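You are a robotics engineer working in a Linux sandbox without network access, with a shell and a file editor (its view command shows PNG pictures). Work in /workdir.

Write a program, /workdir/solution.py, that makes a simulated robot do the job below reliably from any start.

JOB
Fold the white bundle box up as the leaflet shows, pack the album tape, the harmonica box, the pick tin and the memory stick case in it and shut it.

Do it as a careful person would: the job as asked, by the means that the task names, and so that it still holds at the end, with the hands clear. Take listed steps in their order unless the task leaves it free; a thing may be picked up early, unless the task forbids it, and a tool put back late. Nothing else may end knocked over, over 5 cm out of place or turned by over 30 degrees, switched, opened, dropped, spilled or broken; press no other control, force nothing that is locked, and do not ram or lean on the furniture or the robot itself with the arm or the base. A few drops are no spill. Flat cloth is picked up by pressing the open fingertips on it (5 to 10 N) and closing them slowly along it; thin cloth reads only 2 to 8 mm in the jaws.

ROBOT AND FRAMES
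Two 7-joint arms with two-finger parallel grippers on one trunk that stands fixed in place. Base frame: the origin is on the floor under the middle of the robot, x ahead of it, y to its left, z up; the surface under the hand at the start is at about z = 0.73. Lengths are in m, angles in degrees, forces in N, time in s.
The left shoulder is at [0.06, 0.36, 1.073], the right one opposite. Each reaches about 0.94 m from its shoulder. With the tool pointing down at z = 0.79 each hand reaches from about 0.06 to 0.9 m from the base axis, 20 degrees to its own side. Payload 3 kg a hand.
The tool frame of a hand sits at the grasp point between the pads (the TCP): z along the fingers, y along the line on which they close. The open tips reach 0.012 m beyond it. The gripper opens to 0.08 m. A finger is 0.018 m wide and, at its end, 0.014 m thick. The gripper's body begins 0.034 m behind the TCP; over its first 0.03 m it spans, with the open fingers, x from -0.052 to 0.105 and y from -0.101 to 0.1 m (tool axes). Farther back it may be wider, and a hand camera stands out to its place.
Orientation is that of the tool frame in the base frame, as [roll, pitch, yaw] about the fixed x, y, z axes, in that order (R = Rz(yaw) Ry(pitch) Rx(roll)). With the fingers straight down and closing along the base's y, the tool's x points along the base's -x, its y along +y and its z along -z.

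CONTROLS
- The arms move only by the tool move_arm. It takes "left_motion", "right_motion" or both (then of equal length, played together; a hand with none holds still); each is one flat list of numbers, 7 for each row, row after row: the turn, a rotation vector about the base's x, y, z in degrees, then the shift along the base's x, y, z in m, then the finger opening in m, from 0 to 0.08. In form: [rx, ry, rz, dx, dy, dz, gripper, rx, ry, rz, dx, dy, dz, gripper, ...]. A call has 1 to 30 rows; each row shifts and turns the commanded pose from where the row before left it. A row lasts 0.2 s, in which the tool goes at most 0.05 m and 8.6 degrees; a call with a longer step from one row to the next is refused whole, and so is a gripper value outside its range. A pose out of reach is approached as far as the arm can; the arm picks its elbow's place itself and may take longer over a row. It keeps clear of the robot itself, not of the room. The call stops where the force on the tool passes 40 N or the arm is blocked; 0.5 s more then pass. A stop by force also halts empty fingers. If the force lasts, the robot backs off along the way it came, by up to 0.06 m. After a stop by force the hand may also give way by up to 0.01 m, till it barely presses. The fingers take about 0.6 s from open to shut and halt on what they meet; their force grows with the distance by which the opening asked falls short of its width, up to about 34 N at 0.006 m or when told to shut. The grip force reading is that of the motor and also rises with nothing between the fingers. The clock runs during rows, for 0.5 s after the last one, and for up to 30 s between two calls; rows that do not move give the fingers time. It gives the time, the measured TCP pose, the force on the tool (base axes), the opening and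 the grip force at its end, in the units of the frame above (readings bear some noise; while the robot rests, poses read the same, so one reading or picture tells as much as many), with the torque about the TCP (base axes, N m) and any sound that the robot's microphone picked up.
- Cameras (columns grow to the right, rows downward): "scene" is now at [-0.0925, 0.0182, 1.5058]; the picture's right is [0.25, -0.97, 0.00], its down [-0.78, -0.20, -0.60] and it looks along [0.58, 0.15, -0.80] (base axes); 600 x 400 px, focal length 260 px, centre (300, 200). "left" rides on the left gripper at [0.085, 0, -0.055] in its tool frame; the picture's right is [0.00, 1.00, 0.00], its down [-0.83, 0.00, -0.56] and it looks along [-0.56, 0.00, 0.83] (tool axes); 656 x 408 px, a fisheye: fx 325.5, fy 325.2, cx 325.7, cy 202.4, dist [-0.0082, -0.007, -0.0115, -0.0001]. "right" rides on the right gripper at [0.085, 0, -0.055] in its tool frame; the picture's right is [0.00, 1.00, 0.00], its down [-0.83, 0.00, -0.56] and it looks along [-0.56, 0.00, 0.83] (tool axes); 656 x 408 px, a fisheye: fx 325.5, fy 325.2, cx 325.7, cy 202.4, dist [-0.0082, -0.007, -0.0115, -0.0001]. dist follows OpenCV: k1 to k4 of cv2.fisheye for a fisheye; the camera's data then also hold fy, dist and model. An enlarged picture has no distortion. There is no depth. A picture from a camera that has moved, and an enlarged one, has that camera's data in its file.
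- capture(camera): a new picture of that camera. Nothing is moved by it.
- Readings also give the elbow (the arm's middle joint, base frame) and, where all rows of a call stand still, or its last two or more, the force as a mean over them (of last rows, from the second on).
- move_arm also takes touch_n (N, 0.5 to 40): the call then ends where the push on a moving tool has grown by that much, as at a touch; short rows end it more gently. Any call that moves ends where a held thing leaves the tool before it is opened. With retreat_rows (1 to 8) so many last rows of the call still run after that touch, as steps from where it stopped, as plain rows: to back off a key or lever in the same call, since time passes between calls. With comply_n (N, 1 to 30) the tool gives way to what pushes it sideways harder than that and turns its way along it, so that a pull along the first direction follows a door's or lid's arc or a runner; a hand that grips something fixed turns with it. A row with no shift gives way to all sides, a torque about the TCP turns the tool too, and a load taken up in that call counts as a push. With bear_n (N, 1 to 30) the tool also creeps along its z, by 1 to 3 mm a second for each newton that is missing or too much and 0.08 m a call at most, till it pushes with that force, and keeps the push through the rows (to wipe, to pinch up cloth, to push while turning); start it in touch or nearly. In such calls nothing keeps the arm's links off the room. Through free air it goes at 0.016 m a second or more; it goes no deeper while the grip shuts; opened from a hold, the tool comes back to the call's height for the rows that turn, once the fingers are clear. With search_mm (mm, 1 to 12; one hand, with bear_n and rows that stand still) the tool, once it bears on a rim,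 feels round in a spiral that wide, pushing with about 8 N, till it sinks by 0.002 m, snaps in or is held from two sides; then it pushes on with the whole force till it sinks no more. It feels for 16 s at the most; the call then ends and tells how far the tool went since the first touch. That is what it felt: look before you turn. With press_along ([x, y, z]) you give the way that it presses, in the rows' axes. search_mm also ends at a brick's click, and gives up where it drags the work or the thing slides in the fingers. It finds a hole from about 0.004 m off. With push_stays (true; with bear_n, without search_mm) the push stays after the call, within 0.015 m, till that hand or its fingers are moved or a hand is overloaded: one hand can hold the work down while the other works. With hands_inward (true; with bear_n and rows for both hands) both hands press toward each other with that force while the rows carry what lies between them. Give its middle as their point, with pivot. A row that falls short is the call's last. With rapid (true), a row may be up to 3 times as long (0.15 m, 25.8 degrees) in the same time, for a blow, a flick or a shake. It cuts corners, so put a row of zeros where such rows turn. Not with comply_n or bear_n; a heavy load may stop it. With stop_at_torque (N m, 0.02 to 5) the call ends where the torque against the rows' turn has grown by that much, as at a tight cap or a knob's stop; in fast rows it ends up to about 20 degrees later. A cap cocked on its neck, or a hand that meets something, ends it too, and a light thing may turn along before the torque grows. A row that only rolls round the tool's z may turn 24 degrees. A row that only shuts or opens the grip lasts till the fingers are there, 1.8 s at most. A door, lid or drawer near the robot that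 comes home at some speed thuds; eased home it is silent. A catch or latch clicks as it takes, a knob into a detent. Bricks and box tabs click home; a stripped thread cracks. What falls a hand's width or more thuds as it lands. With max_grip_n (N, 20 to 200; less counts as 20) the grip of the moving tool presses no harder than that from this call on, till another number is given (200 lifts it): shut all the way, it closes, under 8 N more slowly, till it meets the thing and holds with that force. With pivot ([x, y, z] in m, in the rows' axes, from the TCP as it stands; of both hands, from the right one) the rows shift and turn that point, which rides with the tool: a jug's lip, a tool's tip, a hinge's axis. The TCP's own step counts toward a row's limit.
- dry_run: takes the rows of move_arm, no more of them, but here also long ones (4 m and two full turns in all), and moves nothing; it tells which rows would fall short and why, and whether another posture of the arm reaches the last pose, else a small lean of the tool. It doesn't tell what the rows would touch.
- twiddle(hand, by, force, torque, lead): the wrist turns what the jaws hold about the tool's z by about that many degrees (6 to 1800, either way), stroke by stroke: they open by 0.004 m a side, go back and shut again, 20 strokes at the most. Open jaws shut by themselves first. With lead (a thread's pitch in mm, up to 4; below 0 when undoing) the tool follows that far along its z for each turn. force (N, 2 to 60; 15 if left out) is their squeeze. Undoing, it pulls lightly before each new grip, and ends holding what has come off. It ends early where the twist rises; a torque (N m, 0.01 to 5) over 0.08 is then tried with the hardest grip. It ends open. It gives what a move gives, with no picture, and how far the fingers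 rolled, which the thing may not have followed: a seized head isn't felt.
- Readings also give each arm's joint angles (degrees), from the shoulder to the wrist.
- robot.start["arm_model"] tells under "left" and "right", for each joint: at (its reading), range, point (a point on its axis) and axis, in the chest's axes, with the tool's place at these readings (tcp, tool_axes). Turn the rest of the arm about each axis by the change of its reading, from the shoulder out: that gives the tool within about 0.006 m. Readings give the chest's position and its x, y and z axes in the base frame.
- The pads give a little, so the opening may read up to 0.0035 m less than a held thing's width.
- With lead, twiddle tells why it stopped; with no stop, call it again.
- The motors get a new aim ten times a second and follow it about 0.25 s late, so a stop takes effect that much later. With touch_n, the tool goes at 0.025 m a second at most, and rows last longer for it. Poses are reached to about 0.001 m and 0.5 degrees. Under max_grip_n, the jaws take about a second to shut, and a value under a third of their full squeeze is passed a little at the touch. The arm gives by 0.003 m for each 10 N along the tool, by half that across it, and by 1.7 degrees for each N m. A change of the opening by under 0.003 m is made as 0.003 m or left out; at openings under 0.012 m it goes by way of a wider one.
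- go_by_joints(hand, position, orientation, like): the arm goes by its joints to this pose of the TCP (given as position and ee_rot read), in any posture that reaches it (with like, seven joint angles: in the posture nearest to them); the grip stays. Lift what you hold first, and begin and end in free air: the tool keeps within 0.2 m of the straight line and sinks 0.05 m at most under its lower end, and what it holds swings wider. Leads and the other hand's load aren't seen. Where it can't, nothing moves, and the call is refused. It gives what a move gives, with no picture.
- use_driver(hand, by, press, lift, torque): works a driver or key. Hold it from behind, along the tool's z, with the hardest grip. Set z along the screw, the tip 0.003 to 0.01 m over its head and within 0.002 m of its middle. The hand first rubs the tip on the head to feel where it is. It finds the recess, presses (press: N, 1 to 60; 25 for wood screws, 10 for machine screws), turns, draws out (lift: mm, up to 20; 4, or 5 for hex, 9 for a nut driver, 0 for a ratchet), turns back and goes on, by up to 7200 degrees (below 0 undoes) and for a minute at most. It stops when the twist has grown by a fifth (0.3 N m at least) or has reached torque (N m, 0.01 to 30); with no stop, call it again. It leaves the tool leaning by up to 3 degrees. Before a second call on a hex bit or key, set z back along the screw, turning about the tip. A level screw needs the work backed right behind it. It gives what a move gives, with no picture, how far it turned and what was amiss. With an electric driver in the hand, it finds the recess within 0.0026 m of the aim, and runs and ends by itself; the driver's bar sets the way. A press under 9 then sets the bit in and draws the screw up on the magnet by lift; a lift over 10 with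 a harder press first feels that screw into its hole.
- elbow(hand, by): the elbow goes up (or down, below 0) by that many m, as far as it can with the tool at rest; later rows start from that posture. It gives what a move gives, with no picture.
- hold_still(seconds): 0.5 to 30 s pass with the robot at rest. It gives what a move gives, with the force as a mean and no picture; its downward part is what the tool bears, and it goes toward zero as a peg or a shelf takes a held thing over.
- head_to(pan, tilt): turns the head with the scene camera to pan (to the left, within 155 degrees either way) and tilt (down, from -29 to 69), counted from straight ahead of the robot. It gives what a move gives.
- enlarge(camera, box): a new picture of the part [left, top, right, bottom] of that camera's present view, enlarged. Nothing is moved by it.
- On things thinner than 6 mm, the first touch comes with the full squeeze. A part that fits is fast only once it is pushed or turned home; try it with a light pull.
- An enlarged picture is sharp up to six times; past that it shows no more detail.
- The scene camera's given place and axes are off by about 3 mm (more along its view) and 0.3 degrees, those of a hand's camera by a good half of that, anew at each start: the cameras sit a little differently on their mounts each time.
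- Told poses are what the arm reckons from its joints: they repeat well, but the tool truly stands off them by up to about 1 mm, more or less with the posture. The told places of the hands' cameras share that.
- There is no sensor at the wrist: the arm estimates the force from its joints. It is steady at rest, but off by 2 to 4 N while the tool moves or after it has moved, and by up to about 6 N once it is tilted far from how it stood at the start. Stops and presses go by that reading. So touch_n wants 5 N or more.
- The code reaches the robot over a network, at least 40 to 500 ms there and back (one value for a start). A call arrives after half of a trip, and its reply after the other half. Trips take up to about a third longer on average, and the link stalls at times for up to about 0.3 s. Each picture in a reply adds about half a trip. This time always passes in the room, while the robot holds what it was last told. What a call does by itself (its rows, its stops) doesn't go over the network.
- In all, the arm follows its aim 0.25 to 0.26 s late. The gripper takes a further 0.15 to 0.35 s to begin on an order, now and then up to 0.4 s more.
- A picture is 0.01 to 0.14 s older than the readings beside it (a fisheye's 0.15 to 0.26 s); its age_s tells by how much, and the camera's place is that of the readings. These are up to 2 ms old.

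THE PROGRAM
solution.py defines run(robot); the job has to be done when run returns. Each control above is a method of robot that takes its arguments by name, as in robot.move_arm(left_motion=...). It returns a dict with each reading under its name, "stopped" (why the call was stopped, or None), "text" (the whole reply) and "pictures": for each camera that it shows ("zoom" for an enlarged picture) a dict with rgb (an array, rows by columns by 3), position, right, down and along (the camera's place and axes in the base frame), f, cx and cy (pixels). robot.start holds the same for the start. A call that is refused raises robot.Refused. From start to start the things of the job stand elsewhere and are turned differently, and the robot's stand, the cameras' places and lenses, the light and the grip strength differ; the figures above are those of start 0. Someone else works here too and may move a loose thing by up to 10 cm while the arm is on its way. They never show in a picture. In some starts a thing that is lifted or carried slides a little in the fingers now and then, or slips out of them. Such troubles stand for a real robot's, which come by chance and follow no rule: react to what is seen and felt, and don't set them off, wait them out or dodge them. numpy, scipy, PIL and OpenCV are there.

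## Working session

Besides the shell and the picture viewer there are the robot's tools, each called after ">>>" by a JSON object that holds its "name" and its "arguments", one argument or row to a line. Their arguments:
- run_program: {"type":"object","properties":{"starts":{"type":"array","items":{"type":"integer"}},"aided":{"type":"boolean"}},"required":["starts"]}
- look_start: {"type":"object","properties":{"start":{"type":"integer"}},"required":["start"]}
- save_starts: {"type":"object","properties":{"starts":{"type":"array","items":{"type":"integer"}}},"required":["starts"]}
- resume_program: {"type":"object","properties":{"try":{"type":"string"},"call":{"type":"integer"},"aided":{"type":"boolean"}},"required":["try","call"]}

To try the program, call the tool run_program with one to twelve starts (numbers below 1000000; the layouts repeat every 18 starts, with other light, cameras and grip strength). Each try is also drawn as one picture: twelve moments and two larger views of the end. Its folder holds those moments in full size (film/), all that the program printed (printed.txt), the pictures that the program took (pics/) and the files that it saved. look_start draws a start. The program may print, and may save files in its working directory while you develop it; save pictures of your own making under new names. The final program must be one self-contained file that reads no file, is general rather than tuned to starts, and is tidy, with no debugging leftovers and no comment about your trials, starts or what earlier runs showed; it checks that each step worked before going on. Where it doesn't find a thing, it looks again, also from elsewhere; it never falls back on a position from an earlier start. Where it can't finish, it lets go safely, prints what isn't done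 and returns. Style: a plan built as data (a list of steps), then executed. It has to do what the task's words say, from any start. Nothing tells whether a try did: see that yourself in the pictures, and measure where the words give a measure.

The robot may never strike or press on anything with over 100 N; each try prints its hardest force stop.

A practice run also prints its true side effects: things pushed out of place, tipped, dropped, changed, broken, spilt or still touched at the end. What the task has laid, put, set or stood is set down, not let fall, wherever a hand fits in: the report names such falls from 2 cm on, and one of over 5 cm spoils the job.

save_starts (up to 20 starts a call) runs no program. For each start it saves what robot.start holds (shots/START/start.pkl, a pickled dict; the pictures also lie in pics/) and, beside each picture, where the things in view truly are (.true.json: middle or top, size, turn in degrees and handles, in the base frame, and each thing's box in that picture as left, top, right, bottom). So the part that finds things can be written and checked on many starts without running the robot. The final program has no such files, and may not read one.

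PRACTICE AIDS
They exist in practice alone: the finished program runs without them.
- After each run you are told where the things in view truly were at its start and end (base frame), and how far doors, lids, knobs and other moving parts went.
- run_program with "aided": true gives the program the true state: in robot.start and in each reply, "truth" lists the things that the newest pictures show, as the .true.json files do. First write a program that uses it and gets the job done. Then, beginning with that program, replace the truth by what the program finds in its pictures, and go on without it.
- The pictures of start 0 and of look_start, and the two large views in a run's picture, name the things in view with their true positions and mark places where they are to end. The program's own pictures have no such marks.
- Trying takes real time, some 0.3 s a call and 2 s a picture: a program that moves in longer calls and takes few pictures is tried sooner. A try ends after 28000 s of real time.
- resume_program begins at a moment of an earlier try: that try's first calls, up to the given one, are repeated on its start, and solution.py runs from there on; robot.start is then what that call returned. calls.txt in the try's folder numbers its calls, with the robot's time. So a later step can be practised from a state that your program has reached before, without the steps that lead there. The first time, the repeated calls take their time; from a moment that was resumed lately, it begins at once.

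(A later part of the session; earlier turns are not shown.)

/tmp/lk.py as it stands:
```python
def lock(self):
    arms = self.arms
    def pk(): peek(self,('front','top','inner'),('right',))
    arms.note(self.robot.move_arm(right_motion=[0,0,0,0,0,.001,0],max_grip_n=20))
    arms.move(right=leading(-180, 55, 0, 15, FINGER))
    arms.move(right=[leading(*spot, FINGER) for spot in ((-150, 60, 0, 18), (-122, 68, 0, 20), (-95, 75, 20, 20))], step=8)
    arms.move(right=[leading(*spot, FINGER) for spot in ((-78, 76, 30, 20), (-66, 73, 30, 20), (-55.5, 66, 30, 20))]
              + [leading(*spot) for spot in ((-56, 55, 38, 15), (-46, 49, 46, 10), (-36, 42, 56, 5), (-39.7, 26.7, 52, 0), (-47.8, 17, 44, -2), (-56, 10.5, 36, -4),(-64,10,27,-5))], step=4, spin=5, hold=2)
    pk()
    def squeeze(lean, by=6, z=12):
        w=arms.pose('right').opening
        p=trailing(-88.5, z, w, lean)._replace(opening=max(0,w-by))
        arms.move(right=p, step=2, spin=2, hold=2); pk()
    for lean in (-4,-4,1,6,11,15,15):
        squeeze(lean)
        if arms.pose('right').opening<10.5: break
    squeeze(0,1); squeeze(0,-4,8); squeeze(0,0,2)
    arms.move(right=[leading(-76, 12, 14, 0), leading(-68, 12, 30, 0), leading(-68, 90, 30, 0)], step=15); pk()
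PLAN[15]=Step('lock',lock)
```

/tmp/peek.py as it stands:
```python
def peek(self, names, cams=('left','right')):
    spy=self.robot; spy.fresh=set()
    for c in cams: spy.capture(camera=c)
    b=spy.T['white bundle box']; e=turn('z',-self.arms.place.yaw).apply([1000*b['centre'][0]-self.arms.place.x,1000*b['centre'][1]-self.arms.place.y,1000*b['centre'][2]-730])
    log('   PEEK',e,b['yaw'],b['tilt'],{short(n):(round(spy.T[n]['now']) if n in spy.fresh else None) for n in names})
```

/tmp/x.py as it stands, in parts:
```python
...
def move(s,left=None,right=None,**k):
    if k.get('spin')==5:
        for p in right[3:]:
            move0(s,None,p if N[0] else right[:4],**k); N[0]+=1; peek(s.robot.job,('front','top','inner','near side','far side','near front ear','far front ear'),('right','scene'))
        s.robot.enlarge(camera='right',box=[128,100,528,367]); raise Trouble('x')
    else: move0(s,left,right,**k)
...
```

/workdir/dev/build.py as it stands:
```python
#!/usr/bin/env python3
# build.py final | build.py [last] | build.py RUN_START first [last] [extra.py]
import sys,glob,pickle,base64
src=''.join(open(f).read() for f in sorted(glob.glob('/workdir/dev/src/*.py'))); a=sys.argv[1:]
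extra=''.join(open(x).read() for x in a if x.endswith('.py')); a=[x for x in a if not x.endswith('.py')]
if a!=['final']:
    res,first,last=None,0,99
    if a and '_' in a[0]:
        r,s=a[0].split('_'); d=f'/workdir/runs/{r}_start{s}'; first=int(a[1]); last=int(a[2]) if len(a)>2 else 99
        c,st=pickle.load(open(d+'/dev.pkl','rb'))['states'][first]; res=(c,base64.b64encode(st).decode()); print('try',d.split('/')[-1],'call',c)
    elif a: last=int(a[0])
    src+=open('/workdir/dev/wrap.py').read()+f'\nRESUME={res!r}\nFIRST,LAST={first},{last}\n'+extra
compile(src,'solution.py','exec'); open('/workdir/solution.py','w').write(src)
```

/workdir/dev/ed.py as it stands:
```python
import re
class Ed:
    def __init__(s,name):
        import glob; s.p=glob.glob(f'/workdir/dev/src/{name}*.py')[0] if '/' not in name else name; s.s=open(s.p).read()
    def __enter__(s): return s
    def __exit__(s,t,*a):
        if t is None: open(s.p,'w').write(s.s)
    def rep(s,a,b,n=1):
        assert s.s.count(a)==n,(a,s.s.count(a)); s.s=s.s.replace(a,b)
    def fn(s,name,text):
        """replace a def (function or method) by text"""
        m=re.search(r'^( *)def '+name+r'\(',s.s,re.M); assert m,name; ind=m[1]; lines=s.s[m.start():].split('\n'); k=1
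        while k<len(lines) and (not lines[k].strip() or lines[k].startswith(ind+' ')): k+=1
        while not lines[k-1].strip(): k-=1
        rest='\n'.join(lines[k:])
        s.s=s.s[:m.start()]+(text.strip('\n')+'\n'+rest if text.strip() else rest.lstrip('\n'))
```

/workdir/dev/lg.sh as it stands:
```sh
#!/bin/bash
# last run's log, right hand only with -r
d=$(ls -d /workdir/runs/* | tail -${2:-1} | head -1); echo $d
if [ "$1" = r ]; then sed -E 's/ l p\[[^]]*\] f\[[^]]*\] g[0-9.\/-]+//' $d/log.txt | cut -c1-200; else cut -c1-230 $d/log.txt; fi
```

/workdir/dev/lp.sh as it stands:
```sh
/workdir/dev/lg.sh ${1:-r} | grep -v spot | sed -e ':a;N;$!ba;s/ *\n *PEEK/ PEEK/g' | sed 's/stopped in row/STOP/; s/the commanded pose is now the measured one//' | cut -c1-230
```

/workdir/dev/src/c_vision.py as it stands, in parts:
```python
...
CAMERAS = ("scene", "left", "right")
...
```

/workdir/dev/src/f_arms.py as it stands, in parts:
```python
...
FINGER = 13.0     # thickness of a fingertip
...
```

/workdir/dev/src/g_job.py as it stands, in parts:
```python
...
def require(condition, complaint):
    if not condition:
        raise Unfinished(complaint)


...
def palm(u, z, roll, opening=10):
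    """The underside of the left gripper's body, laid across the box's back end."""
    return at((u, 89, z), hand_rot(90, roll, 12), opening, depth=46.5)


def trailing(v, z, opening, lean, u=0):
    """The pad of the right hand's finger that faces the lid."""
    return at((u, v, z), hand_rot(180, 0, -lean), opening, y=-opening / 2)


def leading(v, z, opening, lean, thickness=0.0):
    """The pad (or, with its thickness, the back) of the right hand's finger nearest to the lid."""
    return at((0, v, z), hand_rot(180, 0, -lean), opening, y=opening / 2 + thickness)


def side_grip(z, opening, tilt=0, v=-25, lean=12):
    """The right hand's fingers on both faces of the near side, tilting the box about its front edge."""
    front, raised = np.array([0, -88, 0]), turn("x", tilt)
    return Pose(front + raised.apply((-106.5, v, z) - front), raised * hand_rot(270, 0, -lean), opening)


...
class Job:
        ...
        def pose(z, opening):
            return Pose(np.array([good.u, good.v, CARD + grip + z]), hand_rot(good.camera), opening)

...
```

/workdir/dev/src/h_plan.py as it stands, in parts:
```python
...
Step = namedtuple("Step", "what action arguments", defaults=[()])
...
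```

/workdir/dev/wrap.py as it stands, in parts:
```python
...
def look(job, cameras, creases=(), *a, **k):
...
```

```bash
cd /workdir; dev/lp.sh | head -40
```

```text
/workdir/runs/094_start8
== 15 lock (call 115)
   116 move t197.5 r p[  -0.8 -196.1  109.4] f[-0.1 -2.2  0.4] g0.0/16 
   117 move t198.5 r p[  -0.4 -195.5   64. ] f[ 1.1 -0.7 -0.8] g0.0/16 
   118 move t201.8 r p[  -0.2 -120.8   79.9] f[-0.9 -4.2  2.1] g19.8/0 
   119 move t205.5 r p[ -0.1 -76.1  62.7] f[ 0.2 -4.6  3.2] g41.9/0 
   120 move t209.6 r p[ -1.4 -74.4  25.2] f[-0.5 -1.8  0.7] g26.9/4 STOP 16 (right hand): the held thing left the tool; 
   121 move t210.5 r p[ -1.2 -74.5  25.3] f[-3.5  1.9  2.5] g26.9/4 PEEK [-0.3  0.5  1. ] 0.0 0 {'front': 90, 'top': 97, 'inner': 61}
   123 move t211.9 r p[ -0.6 -75.   25.4] f[-5.3 -4.2  4.1] g25.3/15 PEEK [-0.3  0.5  1. ] 0.0 0 {'front': 90, 'top': 92, 'inner': 68}
   125 move t213.2 r p[ -0.4 -75.2  25.5] f[-3.9 -4.9  4.8] g24.2/16 PEEK [-0.3  1.5  1. ] 0.0 0 {'front': 90, 'top': 88, 'inner': 72}
   127 move t214.8 r p[  0.1 -77.3  26.1] f[-2.1 -5.2  1.3] g20.7/12 PEEK [-0.3  1.5  1. ] 0.0 0 {'front': 89, 'top': 87, 'inner': 77}
   129 move t216.5 r p[ -0.  -79.1  26.7] f[0.5 2.  1.5] g17.9/12 PEEK [-0.3  1.5  1. ] 0.0 0 {'front': 89, 'top': 81, 'inner': 85}
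   131 move t218.1 r p[ -0.2 -81.4  26.6] f[-1.4  1.   0.9] g15.6/13 PEEK [-0.3  0.5  1. ] 0.0 0 {'front': 89, 'top': 76, 'inner': 95}
   133 move t219.6 r p[ -0.6 -83.   26.9] f[0.4 6.3 0.1] g15.0/22 PEEK [-0.3  0.5  1. ] 0.0 0 {'front': 90, 'top': 70, 'inner': 104}
   135 move t220.8 r p[ -0.6 -83.2  26.9] f[-0.2  5.3  1.6] g15.0/22 PEEK [-0.3  0.5  1. ] 0.0 0 {'front': 90, 'top': 70, 'inner': 105}
   137 move t224.3 r p[ -0.1 -82.2  24.8] f[-0.5  0.2 -0.6] g13.8/0 PEEK [-0.3  0.5  1. ] 0.0 0 {'front': 90, 'top': 70, 'inner': 105}
   139 move t226.0 r p[  0.5 -82.1  21.8] f[ 0.6 -0.6  1.1] g17.9/0 PEEK [-0.3  0.5  1. ] 0.0 0 {'front': 90, 'top': 70, 'inner': 105}
   141 move t227.8 r p[  0.9 -80.3  21.8] f[-4.8 -8.6 13.3] g17.9/0 PEEK [-0.3  0.5  1. ] 0.0 0 {'front': 90, 'top': 69, 'inner': 106}
   143 move t230.3 r p[  0.  -84.5 102.5] f[ 0.7 -2.  -2.2] g29.9/0 PEEK [-0.3  0.5  1. ] 0.0 0 {'front': 90, 'top': 70, 'inner': 105}
```

```bash
cd /workdir/dev; python3 - <<'E'
s=open('/tmp/lk.py').read()
a=s.index('    for lean in'); b=s.index('    arms.move(right=[leading(-76, 12')
s=s[:a]+'''    for cycle in range(3):
        for lean in (-3,2,7,11,6,2,0): squeeze(lean)
        squeeze(0,-4,8); squeeze(0,0,2)
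        if arms.clicks>=2: break
'''+s[b:]
open('/tmp/lk.py','w').write(s)
E
python3 build.py 085_8 15 15 /tmp/peek.py /tmp/lk.py
```

```text
try 085_start8 call 115
```

>>> {"name": "resume_program", "arguments": {
  "try": "085_start8",
  "call": 115,
  "aided": true
}}

```text
start 8: the program ran to its end; ended at 244 s after 45 calls; force stops 0; side effects: bundle is still touched; bundle back is still touched; bundle right back ear is still touched; bundle left back ear is still touched; picture: runs/095_start8/film.png
truly, at the start (base frame, m): white bundle box middle [0.561, 0.267, 0.731], turned -2.0 degrees; album tape middle [0.572, -0.175, 0.773], turned -173.0 degrees; white bundle box inside top [0.562, 0.269, 0.733], turned -2.0 degrees; harmonica box middle [0.561, -0.085, 0.751], turned -173.0 degrees; pick tin middle [0.599, 0.005, 0.748], turned -173.0 degrees; memory stick case middle [0.505, -0.007, 0.747], turned -173.0 degrees; bundle goods board middle [0.56, -0.08, 0.742], turned -173.0 degrees; white bundle box front wall middle [0.558, 0.155, 0.731], turned to -0.0 degrees (shut 90.0, open 0.0); white bundle box wall top middle [0.557, 0.126, 0.731], turned to -0.0 degrees (shut 90.0, open 0.0); white bundle box left side middle [0.429, 0.271, 0.731], turned to 0.0 degrees (shut 90.0, open 0.0); white bundle box back wall middle [0.565, 0.379, 0.731], turned to -0.0 degrees (shut 90.0, open 0.0); white bundle box right side middle [0.694, 0.263, 0.731], turned to 0.0 degrees (shut 90.0, open 0.0); white bundle box inner wall middle [0.556, 0.097, 0.731], turned to -0.0 degrees (shut 90.0, open 0.0); white bundle box left front ear middle [0.426, 0.158, 0.731], turned to -0.0 degrees (shut 90.0, open 0.0); white bundle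 box right front ear middle [0.69, 0.15, 0.731], turned to -0.0 degrees (shut 90.0, open 0.0); white bundle box left back ear middle [0.433, 0.383, 0.731], turned to 0.0 degrees (shut 90.0, open 0.0)
truly, at the end (base frame, m): white bundle box middle [0.524, 0.305, 0.731], turned 0.0 degrees; album tape middle [0.572, -0.175, 0.773], turned -173.0 degrees; white bundle box inside top [0.524, 0.307, 0.733], turned 0.0 degrees; harmonica box middle [0.561, -0.085, 0.751], turned -173.0 degrees; pick tin middle [0.599, 0.005, 0.748], turned -173.0 degrees; memory stick case middle [0.505, -0.007, 0.747], turned -173.0 degrees; white bundle box back wall middle [0.525, 0.417, 0.731], turned to 0.1 degrees (shut 90.0, open 0.0); white bundle box wall top middle [0.524, 0.222, 0.783], turned to 80.6 degrees (shut 90.0, open 0.0); white bundle box inner wall middle [0.524, 0.226, 0.759], turned to 98.5 degrees (shut 90.0, open 0.0); white bundle box left back ear middle [0.447, 0.391, 0.756], turned to 85.0 degrees (shut 90.0, open 0.0); white bundle box front wall middle [0.524, 0.218, 0.757], turned to 89.5 degrees (shut 90.0, open 0.0); white bundle box right back ear middle [0.603, 0.389, 0.757], turned to 87.9 degrees (shut 90.0, open 0.0); white bundle box right front ear middle [0.601, 0.221, 0.757], turned to 89.6 degrees (shut 90.0, open 0.0); white bundle box left front ear middle [0.447, 0.222, 0.757], turned to 89.6 degrees (shut 90.0, open 0.0); white bundle box left side middle [0.418, 0.306, 0.757], turned to 90.9 degrees (shut 90.0, open 0.0); white bundle box right side middle [0.631, 0.305, 0.757], turned to 90.0 degrees (shut 90.0, open 0.0)
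truly, parts that move: white bundle box front wall turns from 90 (shut) to 0 (open) degrees: -0 at the start, -0 to 91.1 on the way, 89.5 at the end; white bundle box wall top turns from 90 (shut) to 0 (open) degrees: -0 at the start, -0 to 97.1 on the way, 80.6 at the end; white bundle box left side turns from 90 (shut) to 0 (open) degrees: 0 at the start, 0 to 90.9 on the way, 90.9 at the end; white bundle box back wall turns from 90 (shut) to 0 (open) degrees: -0 at the start, -0 to 1.2 on the way, 0.1 at the end; white bundle box right side turns from 90 (shut) to 0 (open) degrees: 0 at the start, 0 to 90.1 on the way, 90 at the end; white bundle box inner wall turns from 90 (shut) to 0 (open) degrees: -0 at the start, -0 to 110.2 on the way, 98.5 at the end; white bundle box left front ear turns from 90 (shut) to 0 (open) degrees: -0 at the start, -0 to 107.3 on the way, 89.6 at the end; white bundle box right front ear turns from 90 (shut) to 0 (open) degrees: -0 at the start, -0 to 107.4 on the way, 89.6 at the end
15 244
```

```bash
cd /workdir; dev/lp.sh | tail -n +7 | head -40
```

```text
   120 move t210.4 r p[ -2.  -74.7  25.9] f[ 0.7 -1.4 -0.5] g26.7/4 STOP 16 (right hand): the held thing left the tool; 
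   121 move t211.4 r p[ -1.5 -74.8  25.8] f[-4.3 -0.5  2.1] g26.7/4 PEEK [-0.3  0.5  1. ] 0.0 0 {'front': 90, 'top': 97, 'inner': 61}
   123 move t213.3 r p[ -0.5 -75.1  26.2] f[-2.9 -4.2  3.8] g24.4/14 PEEK [-0.3  0.5  1. ] 0.0 0 {'front': 90, 'top': 91, 'inner': 69}
   125 move t215.0 r p[ -0.1 -77.1  26.5] f[-2.9 -4.6  3.3] g21.2/11 PEEK [-0.3  0.5  1. ] 0.0 0 {'front': 89, 'top': 90, 'inner': 73}
   127 move t216.6 r p[  0.1 -79.2  27. ] f[-2.9 -0.4  2.2] g18.9/13 PEEK [-0.3  0.5  1. ] 0.0 0 {'front': 89, 'top': 84, 'inner': 81}
   129 move t218.1 r p[  0.1 -80.9  27.3] f[-2.9 -0.7  3.1] g16.8/13 PEEK [-0.3  0.5  1. ] 0.0 0 {'front': 89, 'top': 79, 'inner': 90}
   131 move t219.7 r p[  0.3 -80.3  27.9] f[-0.9  1.   4.6] g16.1/20 PEEK [-0.3  0.5  1. ] 0.0 0 {'front': 89, 'top': 78, 'inner': 90}
   133 move t221.2 r p[  0.1 -79.6  28.6] f[-2.5 -0.8  4.3] g16.1/20 PEEK [-0.3  0.5  1. ] 0.0 0 {'front': 89, 'top': 78, 'inner': 91}
   135 move t222.4 r p[  0.2 -79.1  28.6] f[-3.8 -2.   6.3] g16.1/20 PEEK [-0.3  0.5  1. ] 0.0 0 {'front': 90, 'top': 75, 'inner': 94}
   137 move t223.8 r p[ -0.1 -78.7  21.1] f[-0.1  3.1 -0.1] g20.9/2 PEEK [-0.3  0.5  1. ] 0.0 0 {'front': 89, 'top': 80, 'inner': 87}
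   139 move t225.7 r p[  0.1 -78.1  20.8] f[-4.2 -6.  11. ] g20.5/1 PEEK [-0.3  0.5  1. ] 0.0 0 {'front': 89, 'top': 80, 'inner': 87}
   141 move t227.7 r p[  0.8 -78.3  23.5] f[-2.3 -5.6  1.2] g19.3/16 PEEK [-0.3  0.5  3. ] 0.0 1 {'front': 89, 'top': 78, 'inner': 90}
   143 move t229.4 r p[  0.7 -79.8  24.6] f[ 0.7 -3.3 -0.8] g15.9/11 PEEK [-0.3  0.5  3. ] 0.0 1 {'front': 89, 'top': 74, 'inner': 96}
   145 move t231.5 r p[  0.2 -82.2  24.7] f[ 1.6 -0.6 -3.8] g12.9/12 PEEK [-0.3  0.5  3. ] 0.0 1 {'front': 90, 'top': 70, 'inner': 106}
   147 move t233.0 r p[ -0.7 -83.9  23.3] f[ 0.2  4.  -5.1] g11.7/23 PEEK [-0.3 -0.5  2. ] -1.0 0 {'front': 90, 'top': 70, 'inner': 110}
   149 move t234.6 r p[ -0.3 -83.6  24.6] f[-0.8  1.2 -2.6] g10.3/23 PEEK [-0.3 -0.5  3. ] 0.0 1 {'front': 90, 'top': 77, 'inner': 104}
   151 move t236.1 r p[  0.2 -83.3  24.6] f[-1.6 -1.9 -3.9] g9.4/23 heard: click, click PEEK [-0.3 -0.5  3. ] 0.0 1 {'front': 90, 'top': 80, 'inner': 100}
   153 move t237.3 r p[  0.4 -83.3  24.9] f[ 1.4 -0.4 -1.7] g9.2/23 PEEK [-0.3 -0.5  3. ] 0.0 1 {'front': 90, 'top': 80, 'inner': 100}
   155 move t239.0 r p[  1.  -83.7  21.2] f[-2.  -2.2 -0.1] g13.3/0 PEEK [-0.3 -0.5  1. ] 0.0 0 {'front': 90, 'top': 80, 'inner': 99}
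   157 move t240.8 r p[  1.5 -81.6  20.7] f[-1.9 -6.1  9.7] g13.6/1 PEEK [-0.3 -0.5  1. ] 0.0 0 {'front': 90, 'top': 80, 'inner': 99}
   159 move t243.5 r p[  0.9 -82.7 103.1] f[ 0.4 -0.1 -0.5] g29.7/0 PEEK [-0.3 -0.5  1. ] 0.0 0 {'front': 90, 'top': 81, 'inner': 98}
```

```bash
cd /workdir/dev; python3 - <<'E'
from ed import Ed
with Ed('g_') as e:
    e.fn('lock_front','''
    def fold_front_over(self):
        """Pushes the front wall upright and its inner half down, till the tabs meet the floor."""
        arms = self.arms
        arms.move(right=leading(-180, 55, 0, 15, FINGER))
        arms.move(right=[leading(*spot, FINGER) for spot in (
            (-150, 60, 0, 18), (-122, 68, 0, 20), (-95, 75, 20, 20))], step=8)
        arms.move(right=[leading(*spot, FINGER) for spot in ((-78, 76, 30, 20), (-66, 73, 30, 20), (-55.5, 66, 30, 20))]
                  + [leading(*spot) for spot in (
                      (-56, 55, 38, 15), (-46, 49, 46, 10), (-36, 42, 56, 5), (-39.7, 26.7, 52, 0), (-47.8, 17, 44, -2),
                      (-56, 10.5, 36, -4), (-64, 10, 27, -5))], step=4, spin=5, hold=2)
        require(arms.pose("right").opening < 32, "the inner wall is not down")

    def lock_tabs(self):
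        """Squeezes the double wall. Rolling the hand lifts the tabs over the floor, and then into their slots."""
        def squeeze(lean, by=6.0, z=12):
            opening = arms.pose("right").opening
            arms.move(right=trailing(-88.5, z, opening, lean)._replace(opening=opening - by), step=2, spin=2.5, hold=2)

        arms, before = self.arms, self.arms.clicks
        for lean in (-3, 3, 9, 14, 7, 2, 0) * 7:
            squeeze(lean)
            if lean == 0 or arms.clicks > before:
                squeeze(0, -1.5, 10)
                squeeze(0, -1, -4 if arms.pose("right").opening < 13 else 8)
                if arms.clicks > before:
                    break
        require(arms.clicks > before, "the tabs do not click home")
        arms.move(right=[leading(-76, 12, 14, 0), leading(-68, 12, 30, 0), leading(-68, 90, 30, 0)], step=15)
        arms.move([palm(-1, 58, 0, 30), palm(0, 170, 0, 30)], side_grip(130, 30))
        self.look(CAMERAS, {"front": 90, "top": 85, "inner": 95})
''')
with Ed('h_') as e:
    e.rep('''    Step("fold the front wall over and lock its tabs", Job.lock_front),
''','''    Step("fold the front wall over", Job.fold_front_over),
    Step("lock its tabs", Job.lock_tabs),
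''')
E
python3 build.py 085_8 15 99
```

```text
try 085_start8 call 115
```

>>> {"name": "resume_program", "arguments": {
  "try": "085_start8",
  "call": 115,
  "aided": true
}}

```text
start 8: the program ran to its end; ended at 243 s after 28 calls; force stops 0; side effects: bundle is still touched; bundle back is still touched; picture: runs/096_start8/film.png
truly, at the start (base frame, m): white bundle box middle [0.561, 0.267, 0.731], turned -2.0 degrees; album tape middle [0.572, -0.175, 0.773], turned -173.0 degrees; white bundle box inside top [0.562, 0.269, 0.733], turned -2.0 degrees; harmonica box middle [0.561, -0.085, 0.751], turned -173.0 degrees; pick tin middle [0.599, 0.005, 0.748], turned -173.0 degrees; memory stick case middle [0.505, -0.007, 0.747], turned -173.0 degrees; bundle goods board middle [0.56, -0.08, 0.742], turned -173.0 degrees; white bundle box front wall middle [0.558, 0.155, 0.731], turned to -0.0 degrees (shut 90.0, open 0.0); white bundle box wall top middle [0.557, 0.126, 0.731], turned to -0.0 degrees (shut 90.0, open 0.0); white bundle box left side middle [0.429, 0.271, 0.731], turned to 0.0 degrees (shut 90.0, open 0.0); white bundle box back wall middle [0.565, 0.379, 0.731], turned to -0.0 degrees (shut 90.0, open 0.0); white bundle box right side middle [0.694, 0.263, 0.731], turned to 0.0 degrees (shut 90.0, open 0.0); white bundle box inner wall middle [0.556, 0.097, 0.731], turned to -0.0 degrees (shut 90.0, open 0.0); white bundle box left front ear middle [0.426, 0.158, 0.731], turned to -0.0 degrees (shut 90.0, open 0.0); white bundle box right front ear middle [0.69, 0.15, 0.731], turned to -0.0 degrees (shut 90.0, open 0.0); white bundle box left back ear middle [0.433, 0.383, 0.731], turned to 0.0 degrees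 (shut 90.0, open 0.0)
truly, at the end (base frame, m): white bundle box middle [0.525, 0.305, 0.731], turned 0.0 degrees; white bundle box inside top [0.525, 0.307, 0.733], turned 0.0 degrees; harmonica box middle [0.561, -0.085, 0.751], turned -173.0 degrees; pick tin middle [0.599, 0.005, 0.748], turned -173.0 degrees; memory stick case middle [0.505, -0.007, 0.747], turned -173.0 degrees; white bundle box back wall middle [0.525, 0.417, 0.731], turned to 0.0 degrees (shut 90.0, open 0.0); white bundle box wall top middle [0.524, 0.222, 0.783], turned to 85.1 degrees (shut 90.0, open 0.0); white bundle box left back ear middle [0.447, 0.391, 0.756], turned to 84.7 degrees (shut 90.0, open 0.0); white bundle box right back ear middle [0.603, 0.389, 0.757], turned to 87.6 degrees (shut 90.0, open 0.0); white bundle box inner wall middle [0.524, 0.225, 0.758], turned to 94.1 degrees (shut 90.0, open 0.0); white bundle box front wall middle [0.524, 0.218, 0.757], turned to 89.5 degrees (shut 90.0, open 0.0); white bundle box left front ear middle [0.448, 0.222, 0.757], turned to 89.6 degrees (shut 90.0, open 0.0); white bundle box left side middle [0.419, 0.305, 0.757], turned to 91.0 degrees (shut 90.0, open 0.0); white bundle box right side middle [0.631, 0.305, 0.757], turned to 89.9 degrees (shut 90.0, open 0.0); white bundle box lid middle [0.525, 0.524, 0.731], turned to -0.0 degrees (shut 90.0, open 0.0); white bundle box left lid wing middle [0.403, 0.528, 0.732], turned to 0.9 degrees (shut 90.0, open 0.0)
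truly, parts that move: white bundle box front wall turns from 90 (shut) to 0 (open) degrees: -0 at the start, -0 to 91.1 on the way, 89.5 at the end; white bundle box wall top turns from 90 (shut) to 0 (open) degrees: -0 at the start, -0 to 96.3 on the way, 85.1 at the end; white bundle box left side turns from 90 (shut) to 0 (open) degrees: 0 at the start, 0 to 91 on the way, 91 at the end; white bundle box back wall turns from 90 (shut) to 0 (open) degrees: -0 at the start, -0 to 0.7 on the way, 0 at the end; white bundle box right side turns from 90 (shut) to 0 (open) degrees: 0 at the start, 0 to 90 on the way, 89.9 at the end; white bundle box inner wall turns from 90 (shut) to 0 (open) degrees: -0 at the start, -0 to 111 on the way, 94.1 at the end; white bundle box left front ear turns from 90 (shut) to 0 (open) degrees: -0 at the start, -0 to 107.7 on the way, 89.6 at the end; white bundle box right front ear turns from 90 (shut) to 0 (open) degrees: -0 at the start, -0 to 107.8 on the way, 89.6 at the end
15 210 
FAILED in 16 lock its tabs Trouble('the left hand fell short of its pose')
err -0.7 0.5 yaw -0.4/0 (nbe 89/85) (front 29/90) (top 3/85) (inner 14/94)
```

```bash
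cd /workdir/dev; wc -l src/*.py; ls; cat src/a_head.py src/b_box.py
```

```text
   45 src/a_head.py
   89 src/b_box.py
  210 src/c_vision.py
   26 src/d_table.py
   10 src/e_goods.py
  178 src/f_arms.py
  473 src/g_job.py
   47 src/h_plan.py
 1078 total
build.py
chk.py
ed.py
gaps.py
geo0.py
jg.py
kin.py
layouts.pkl
lg.sh
lib.py
lp.sh
mk.sh
rect18.py
scan.py
sheet.py
sim.py
src
static.py
vt.py
wrap.py
xbase.py
"""Folds the bundle box from its flat blank, packs four things in it and shuts it.

Lengths are in mm and angles in degrees; heights count from the table top. The box's frame has
its origin in the middle of the floor panel, u across the box (away from the robot) and v toward
the lid (to the robot's left). "Far" is the side at +u, "near" the side at -u.
"""
import re
import time
from collections import namedtuple

import cv2
import numpy as np
from scipy import ndimage
from scipy.spatial.transform import Rotation

TABLE_Z = 730.0


class Trouble(Exception):
    """A step broke off on its way."""


class Unfinished(Trouble):
    """A step ran to its end, but did not bring about what it should."""


def sin(angle):
    return np.sin(np.radians(angle))


def cos(angle):
    return np.cos(np.radians(angle))


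def turn(axis, angle):
    return Rotation.from_euler(axis, angle, degrees=True)


def unit(vectors):
    return vectors / (np.linalg.norm(vectors, axis=-1, keepdims=True) + 1e-9)


def dot(a, b):
    return (a * b).sum(-1)


# ---------------------------------------------------------------- the box

CARD = 3.0
FAR, NEAR = 1, -1
SIDE_NAME = {FAR: "far", NEAR: "near"}


class Panel:
    """A convex piece of the flat blank. Its outline starts with its hinge to the parent."""

    def __init__(self, parent, outline, creases=()):
        self.parent = parent
        corners = np.c_[np.array(outline, float), np.full(len(outline), CARD / 2)]
        edges = np.roll(corners, -1, 0) - corners
        outward = unit(np.cross(edges, [0, 0, 1]))
        outward *= np.sign(dot(outward, corners - corners.mean(0)))[:, None]
        self.hinge, self.axis = corners[0], np.cross([0, 0, 1], outward[0])
        self.normals = np.vstack([outward, [0, 0, 1], [0, 0, -1]])
        self.offsets = np.r_[dot(outward, corners), CARD, 0]
        marks = []
        for i, edge in enumerate(edges):
            count = int(np.linalg.norm(edge) // 8)
            marks += [(corners[i] + edge * (k + 0.5) / count, unit(edge), outward[i],
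                       i > 0 and i not in creases) for k in range(count)]
        self.marks, self.along, self.outward, self.cut = map(np.array, zip(*marks))


def band(v0, half0, v1, half1):
    return [(-half0, v0), (half0, v0), (half1, v1), (-half1, v1)]


def make_panels():
    panels = {
        "floor": Panel(None, band(-86.5, 106.5, 86.5, 106.5), (1, 2, 3)),
        "front": Panel("floor", band(-86.5, 106.5, -137.4, 106.5), (2,)),
        "top": Panel("front", band(-137.4, 104, -144.5, 104), (2,)),
        "inner": Panel("top", band(-144.5, 103.5, -193.2, 100.5)),
        "back": Panel("floor", band(86.5, 106.5, 137.5, 106.5), (2,)),
        "lid": Panel("back", band(137.5, 102, 300.5, 102), (1, 2, 3)),
        "flap": Panel("lid", band(300.5, 97, 343.5, 85)),
    }
    side = np.array([(106.5, -83.3), (106.5, 83.3), (157.5, 83.3), (157.5, -83.3)])
    ear = np.array([(109.5, 83.3), (155.5, 83.3), (155.5, 123), (145.5, 142.5), (109.5, 142.5)])
    wing = np.array([(102, 144), (102, 293), (144.5, 283), (144.5, 200), (137, 170), (120, 147)])
    for sign, name in SIDE_NAME.items():
        panels[f"{name} side"] = Panel("floor", side * (sign, 1), (1, 3))
        panels[f"{name} back ear"] = Panel(f"{name} side", ear * (sign, 1))
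        panels[f"{name} front ear"] = Panel(f"{name} side", ear * (sign, -1))
        panels[f"{name} wing"] = Panel("lid", wing * (sign, 1))
    return panels


PANELS = make_panels()


def placed_panels(state):
    """Turn and shift of each panel, for a state that holds x, y, yaw and the creases' angles."""
    placed = {None: (turn("z", state["yaw"]).as_matrix(), np.array([state["x"], state["y"], 0]))}
    for name, panel in PANELS.items():
        rot, shift = placed[panel.parent]
        fold = cv2.Rodrigues(panel.axis * np.radians(state.get(name, 0.0)))[0]
        placed[name] = (rot @ fold, shift + rot @ (panel.hinge - fold @ panel.hinge))
    return placed


def edge_marks(placed):
    """Points along all panels' edges, with the directions along, outward and up from the card."""
    parts = []
    for name, panel in PANELS.items():
        rot, shift = placed[name]
        parts.append((panel.marks @ rot.T + shift, panel.along @ rot.T, panel.outward @ rot.T,
                      np.tile(rot[:, 2], (len(panel.marks), 1)), panel.cut))
    return [np.concatenate(part) for part in zip(*parts)]


def first_hits(placed, eye, points):
    """Where the rays from the eye first meet the box; 1 is at the points, inf is nowhere."""
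    first = np.full(len(points), np.inf)
    for name, panel in PANELS.items():
        rot, shift = placed[name]
        normals = panel.normals @ rot.T
        rate = (points - eye) @ normals.T + 1e-9
        reach = (panel.offsets - normals @ (eye - shift)) / rate
        enter = np.where(rate < 0, reach, 0).max(1)
        leave = np.where(rate > 0, reach, np.inf).min(1)
        first = np.where(enter < leave, np.minimum(first, enter), first)
    return first
```

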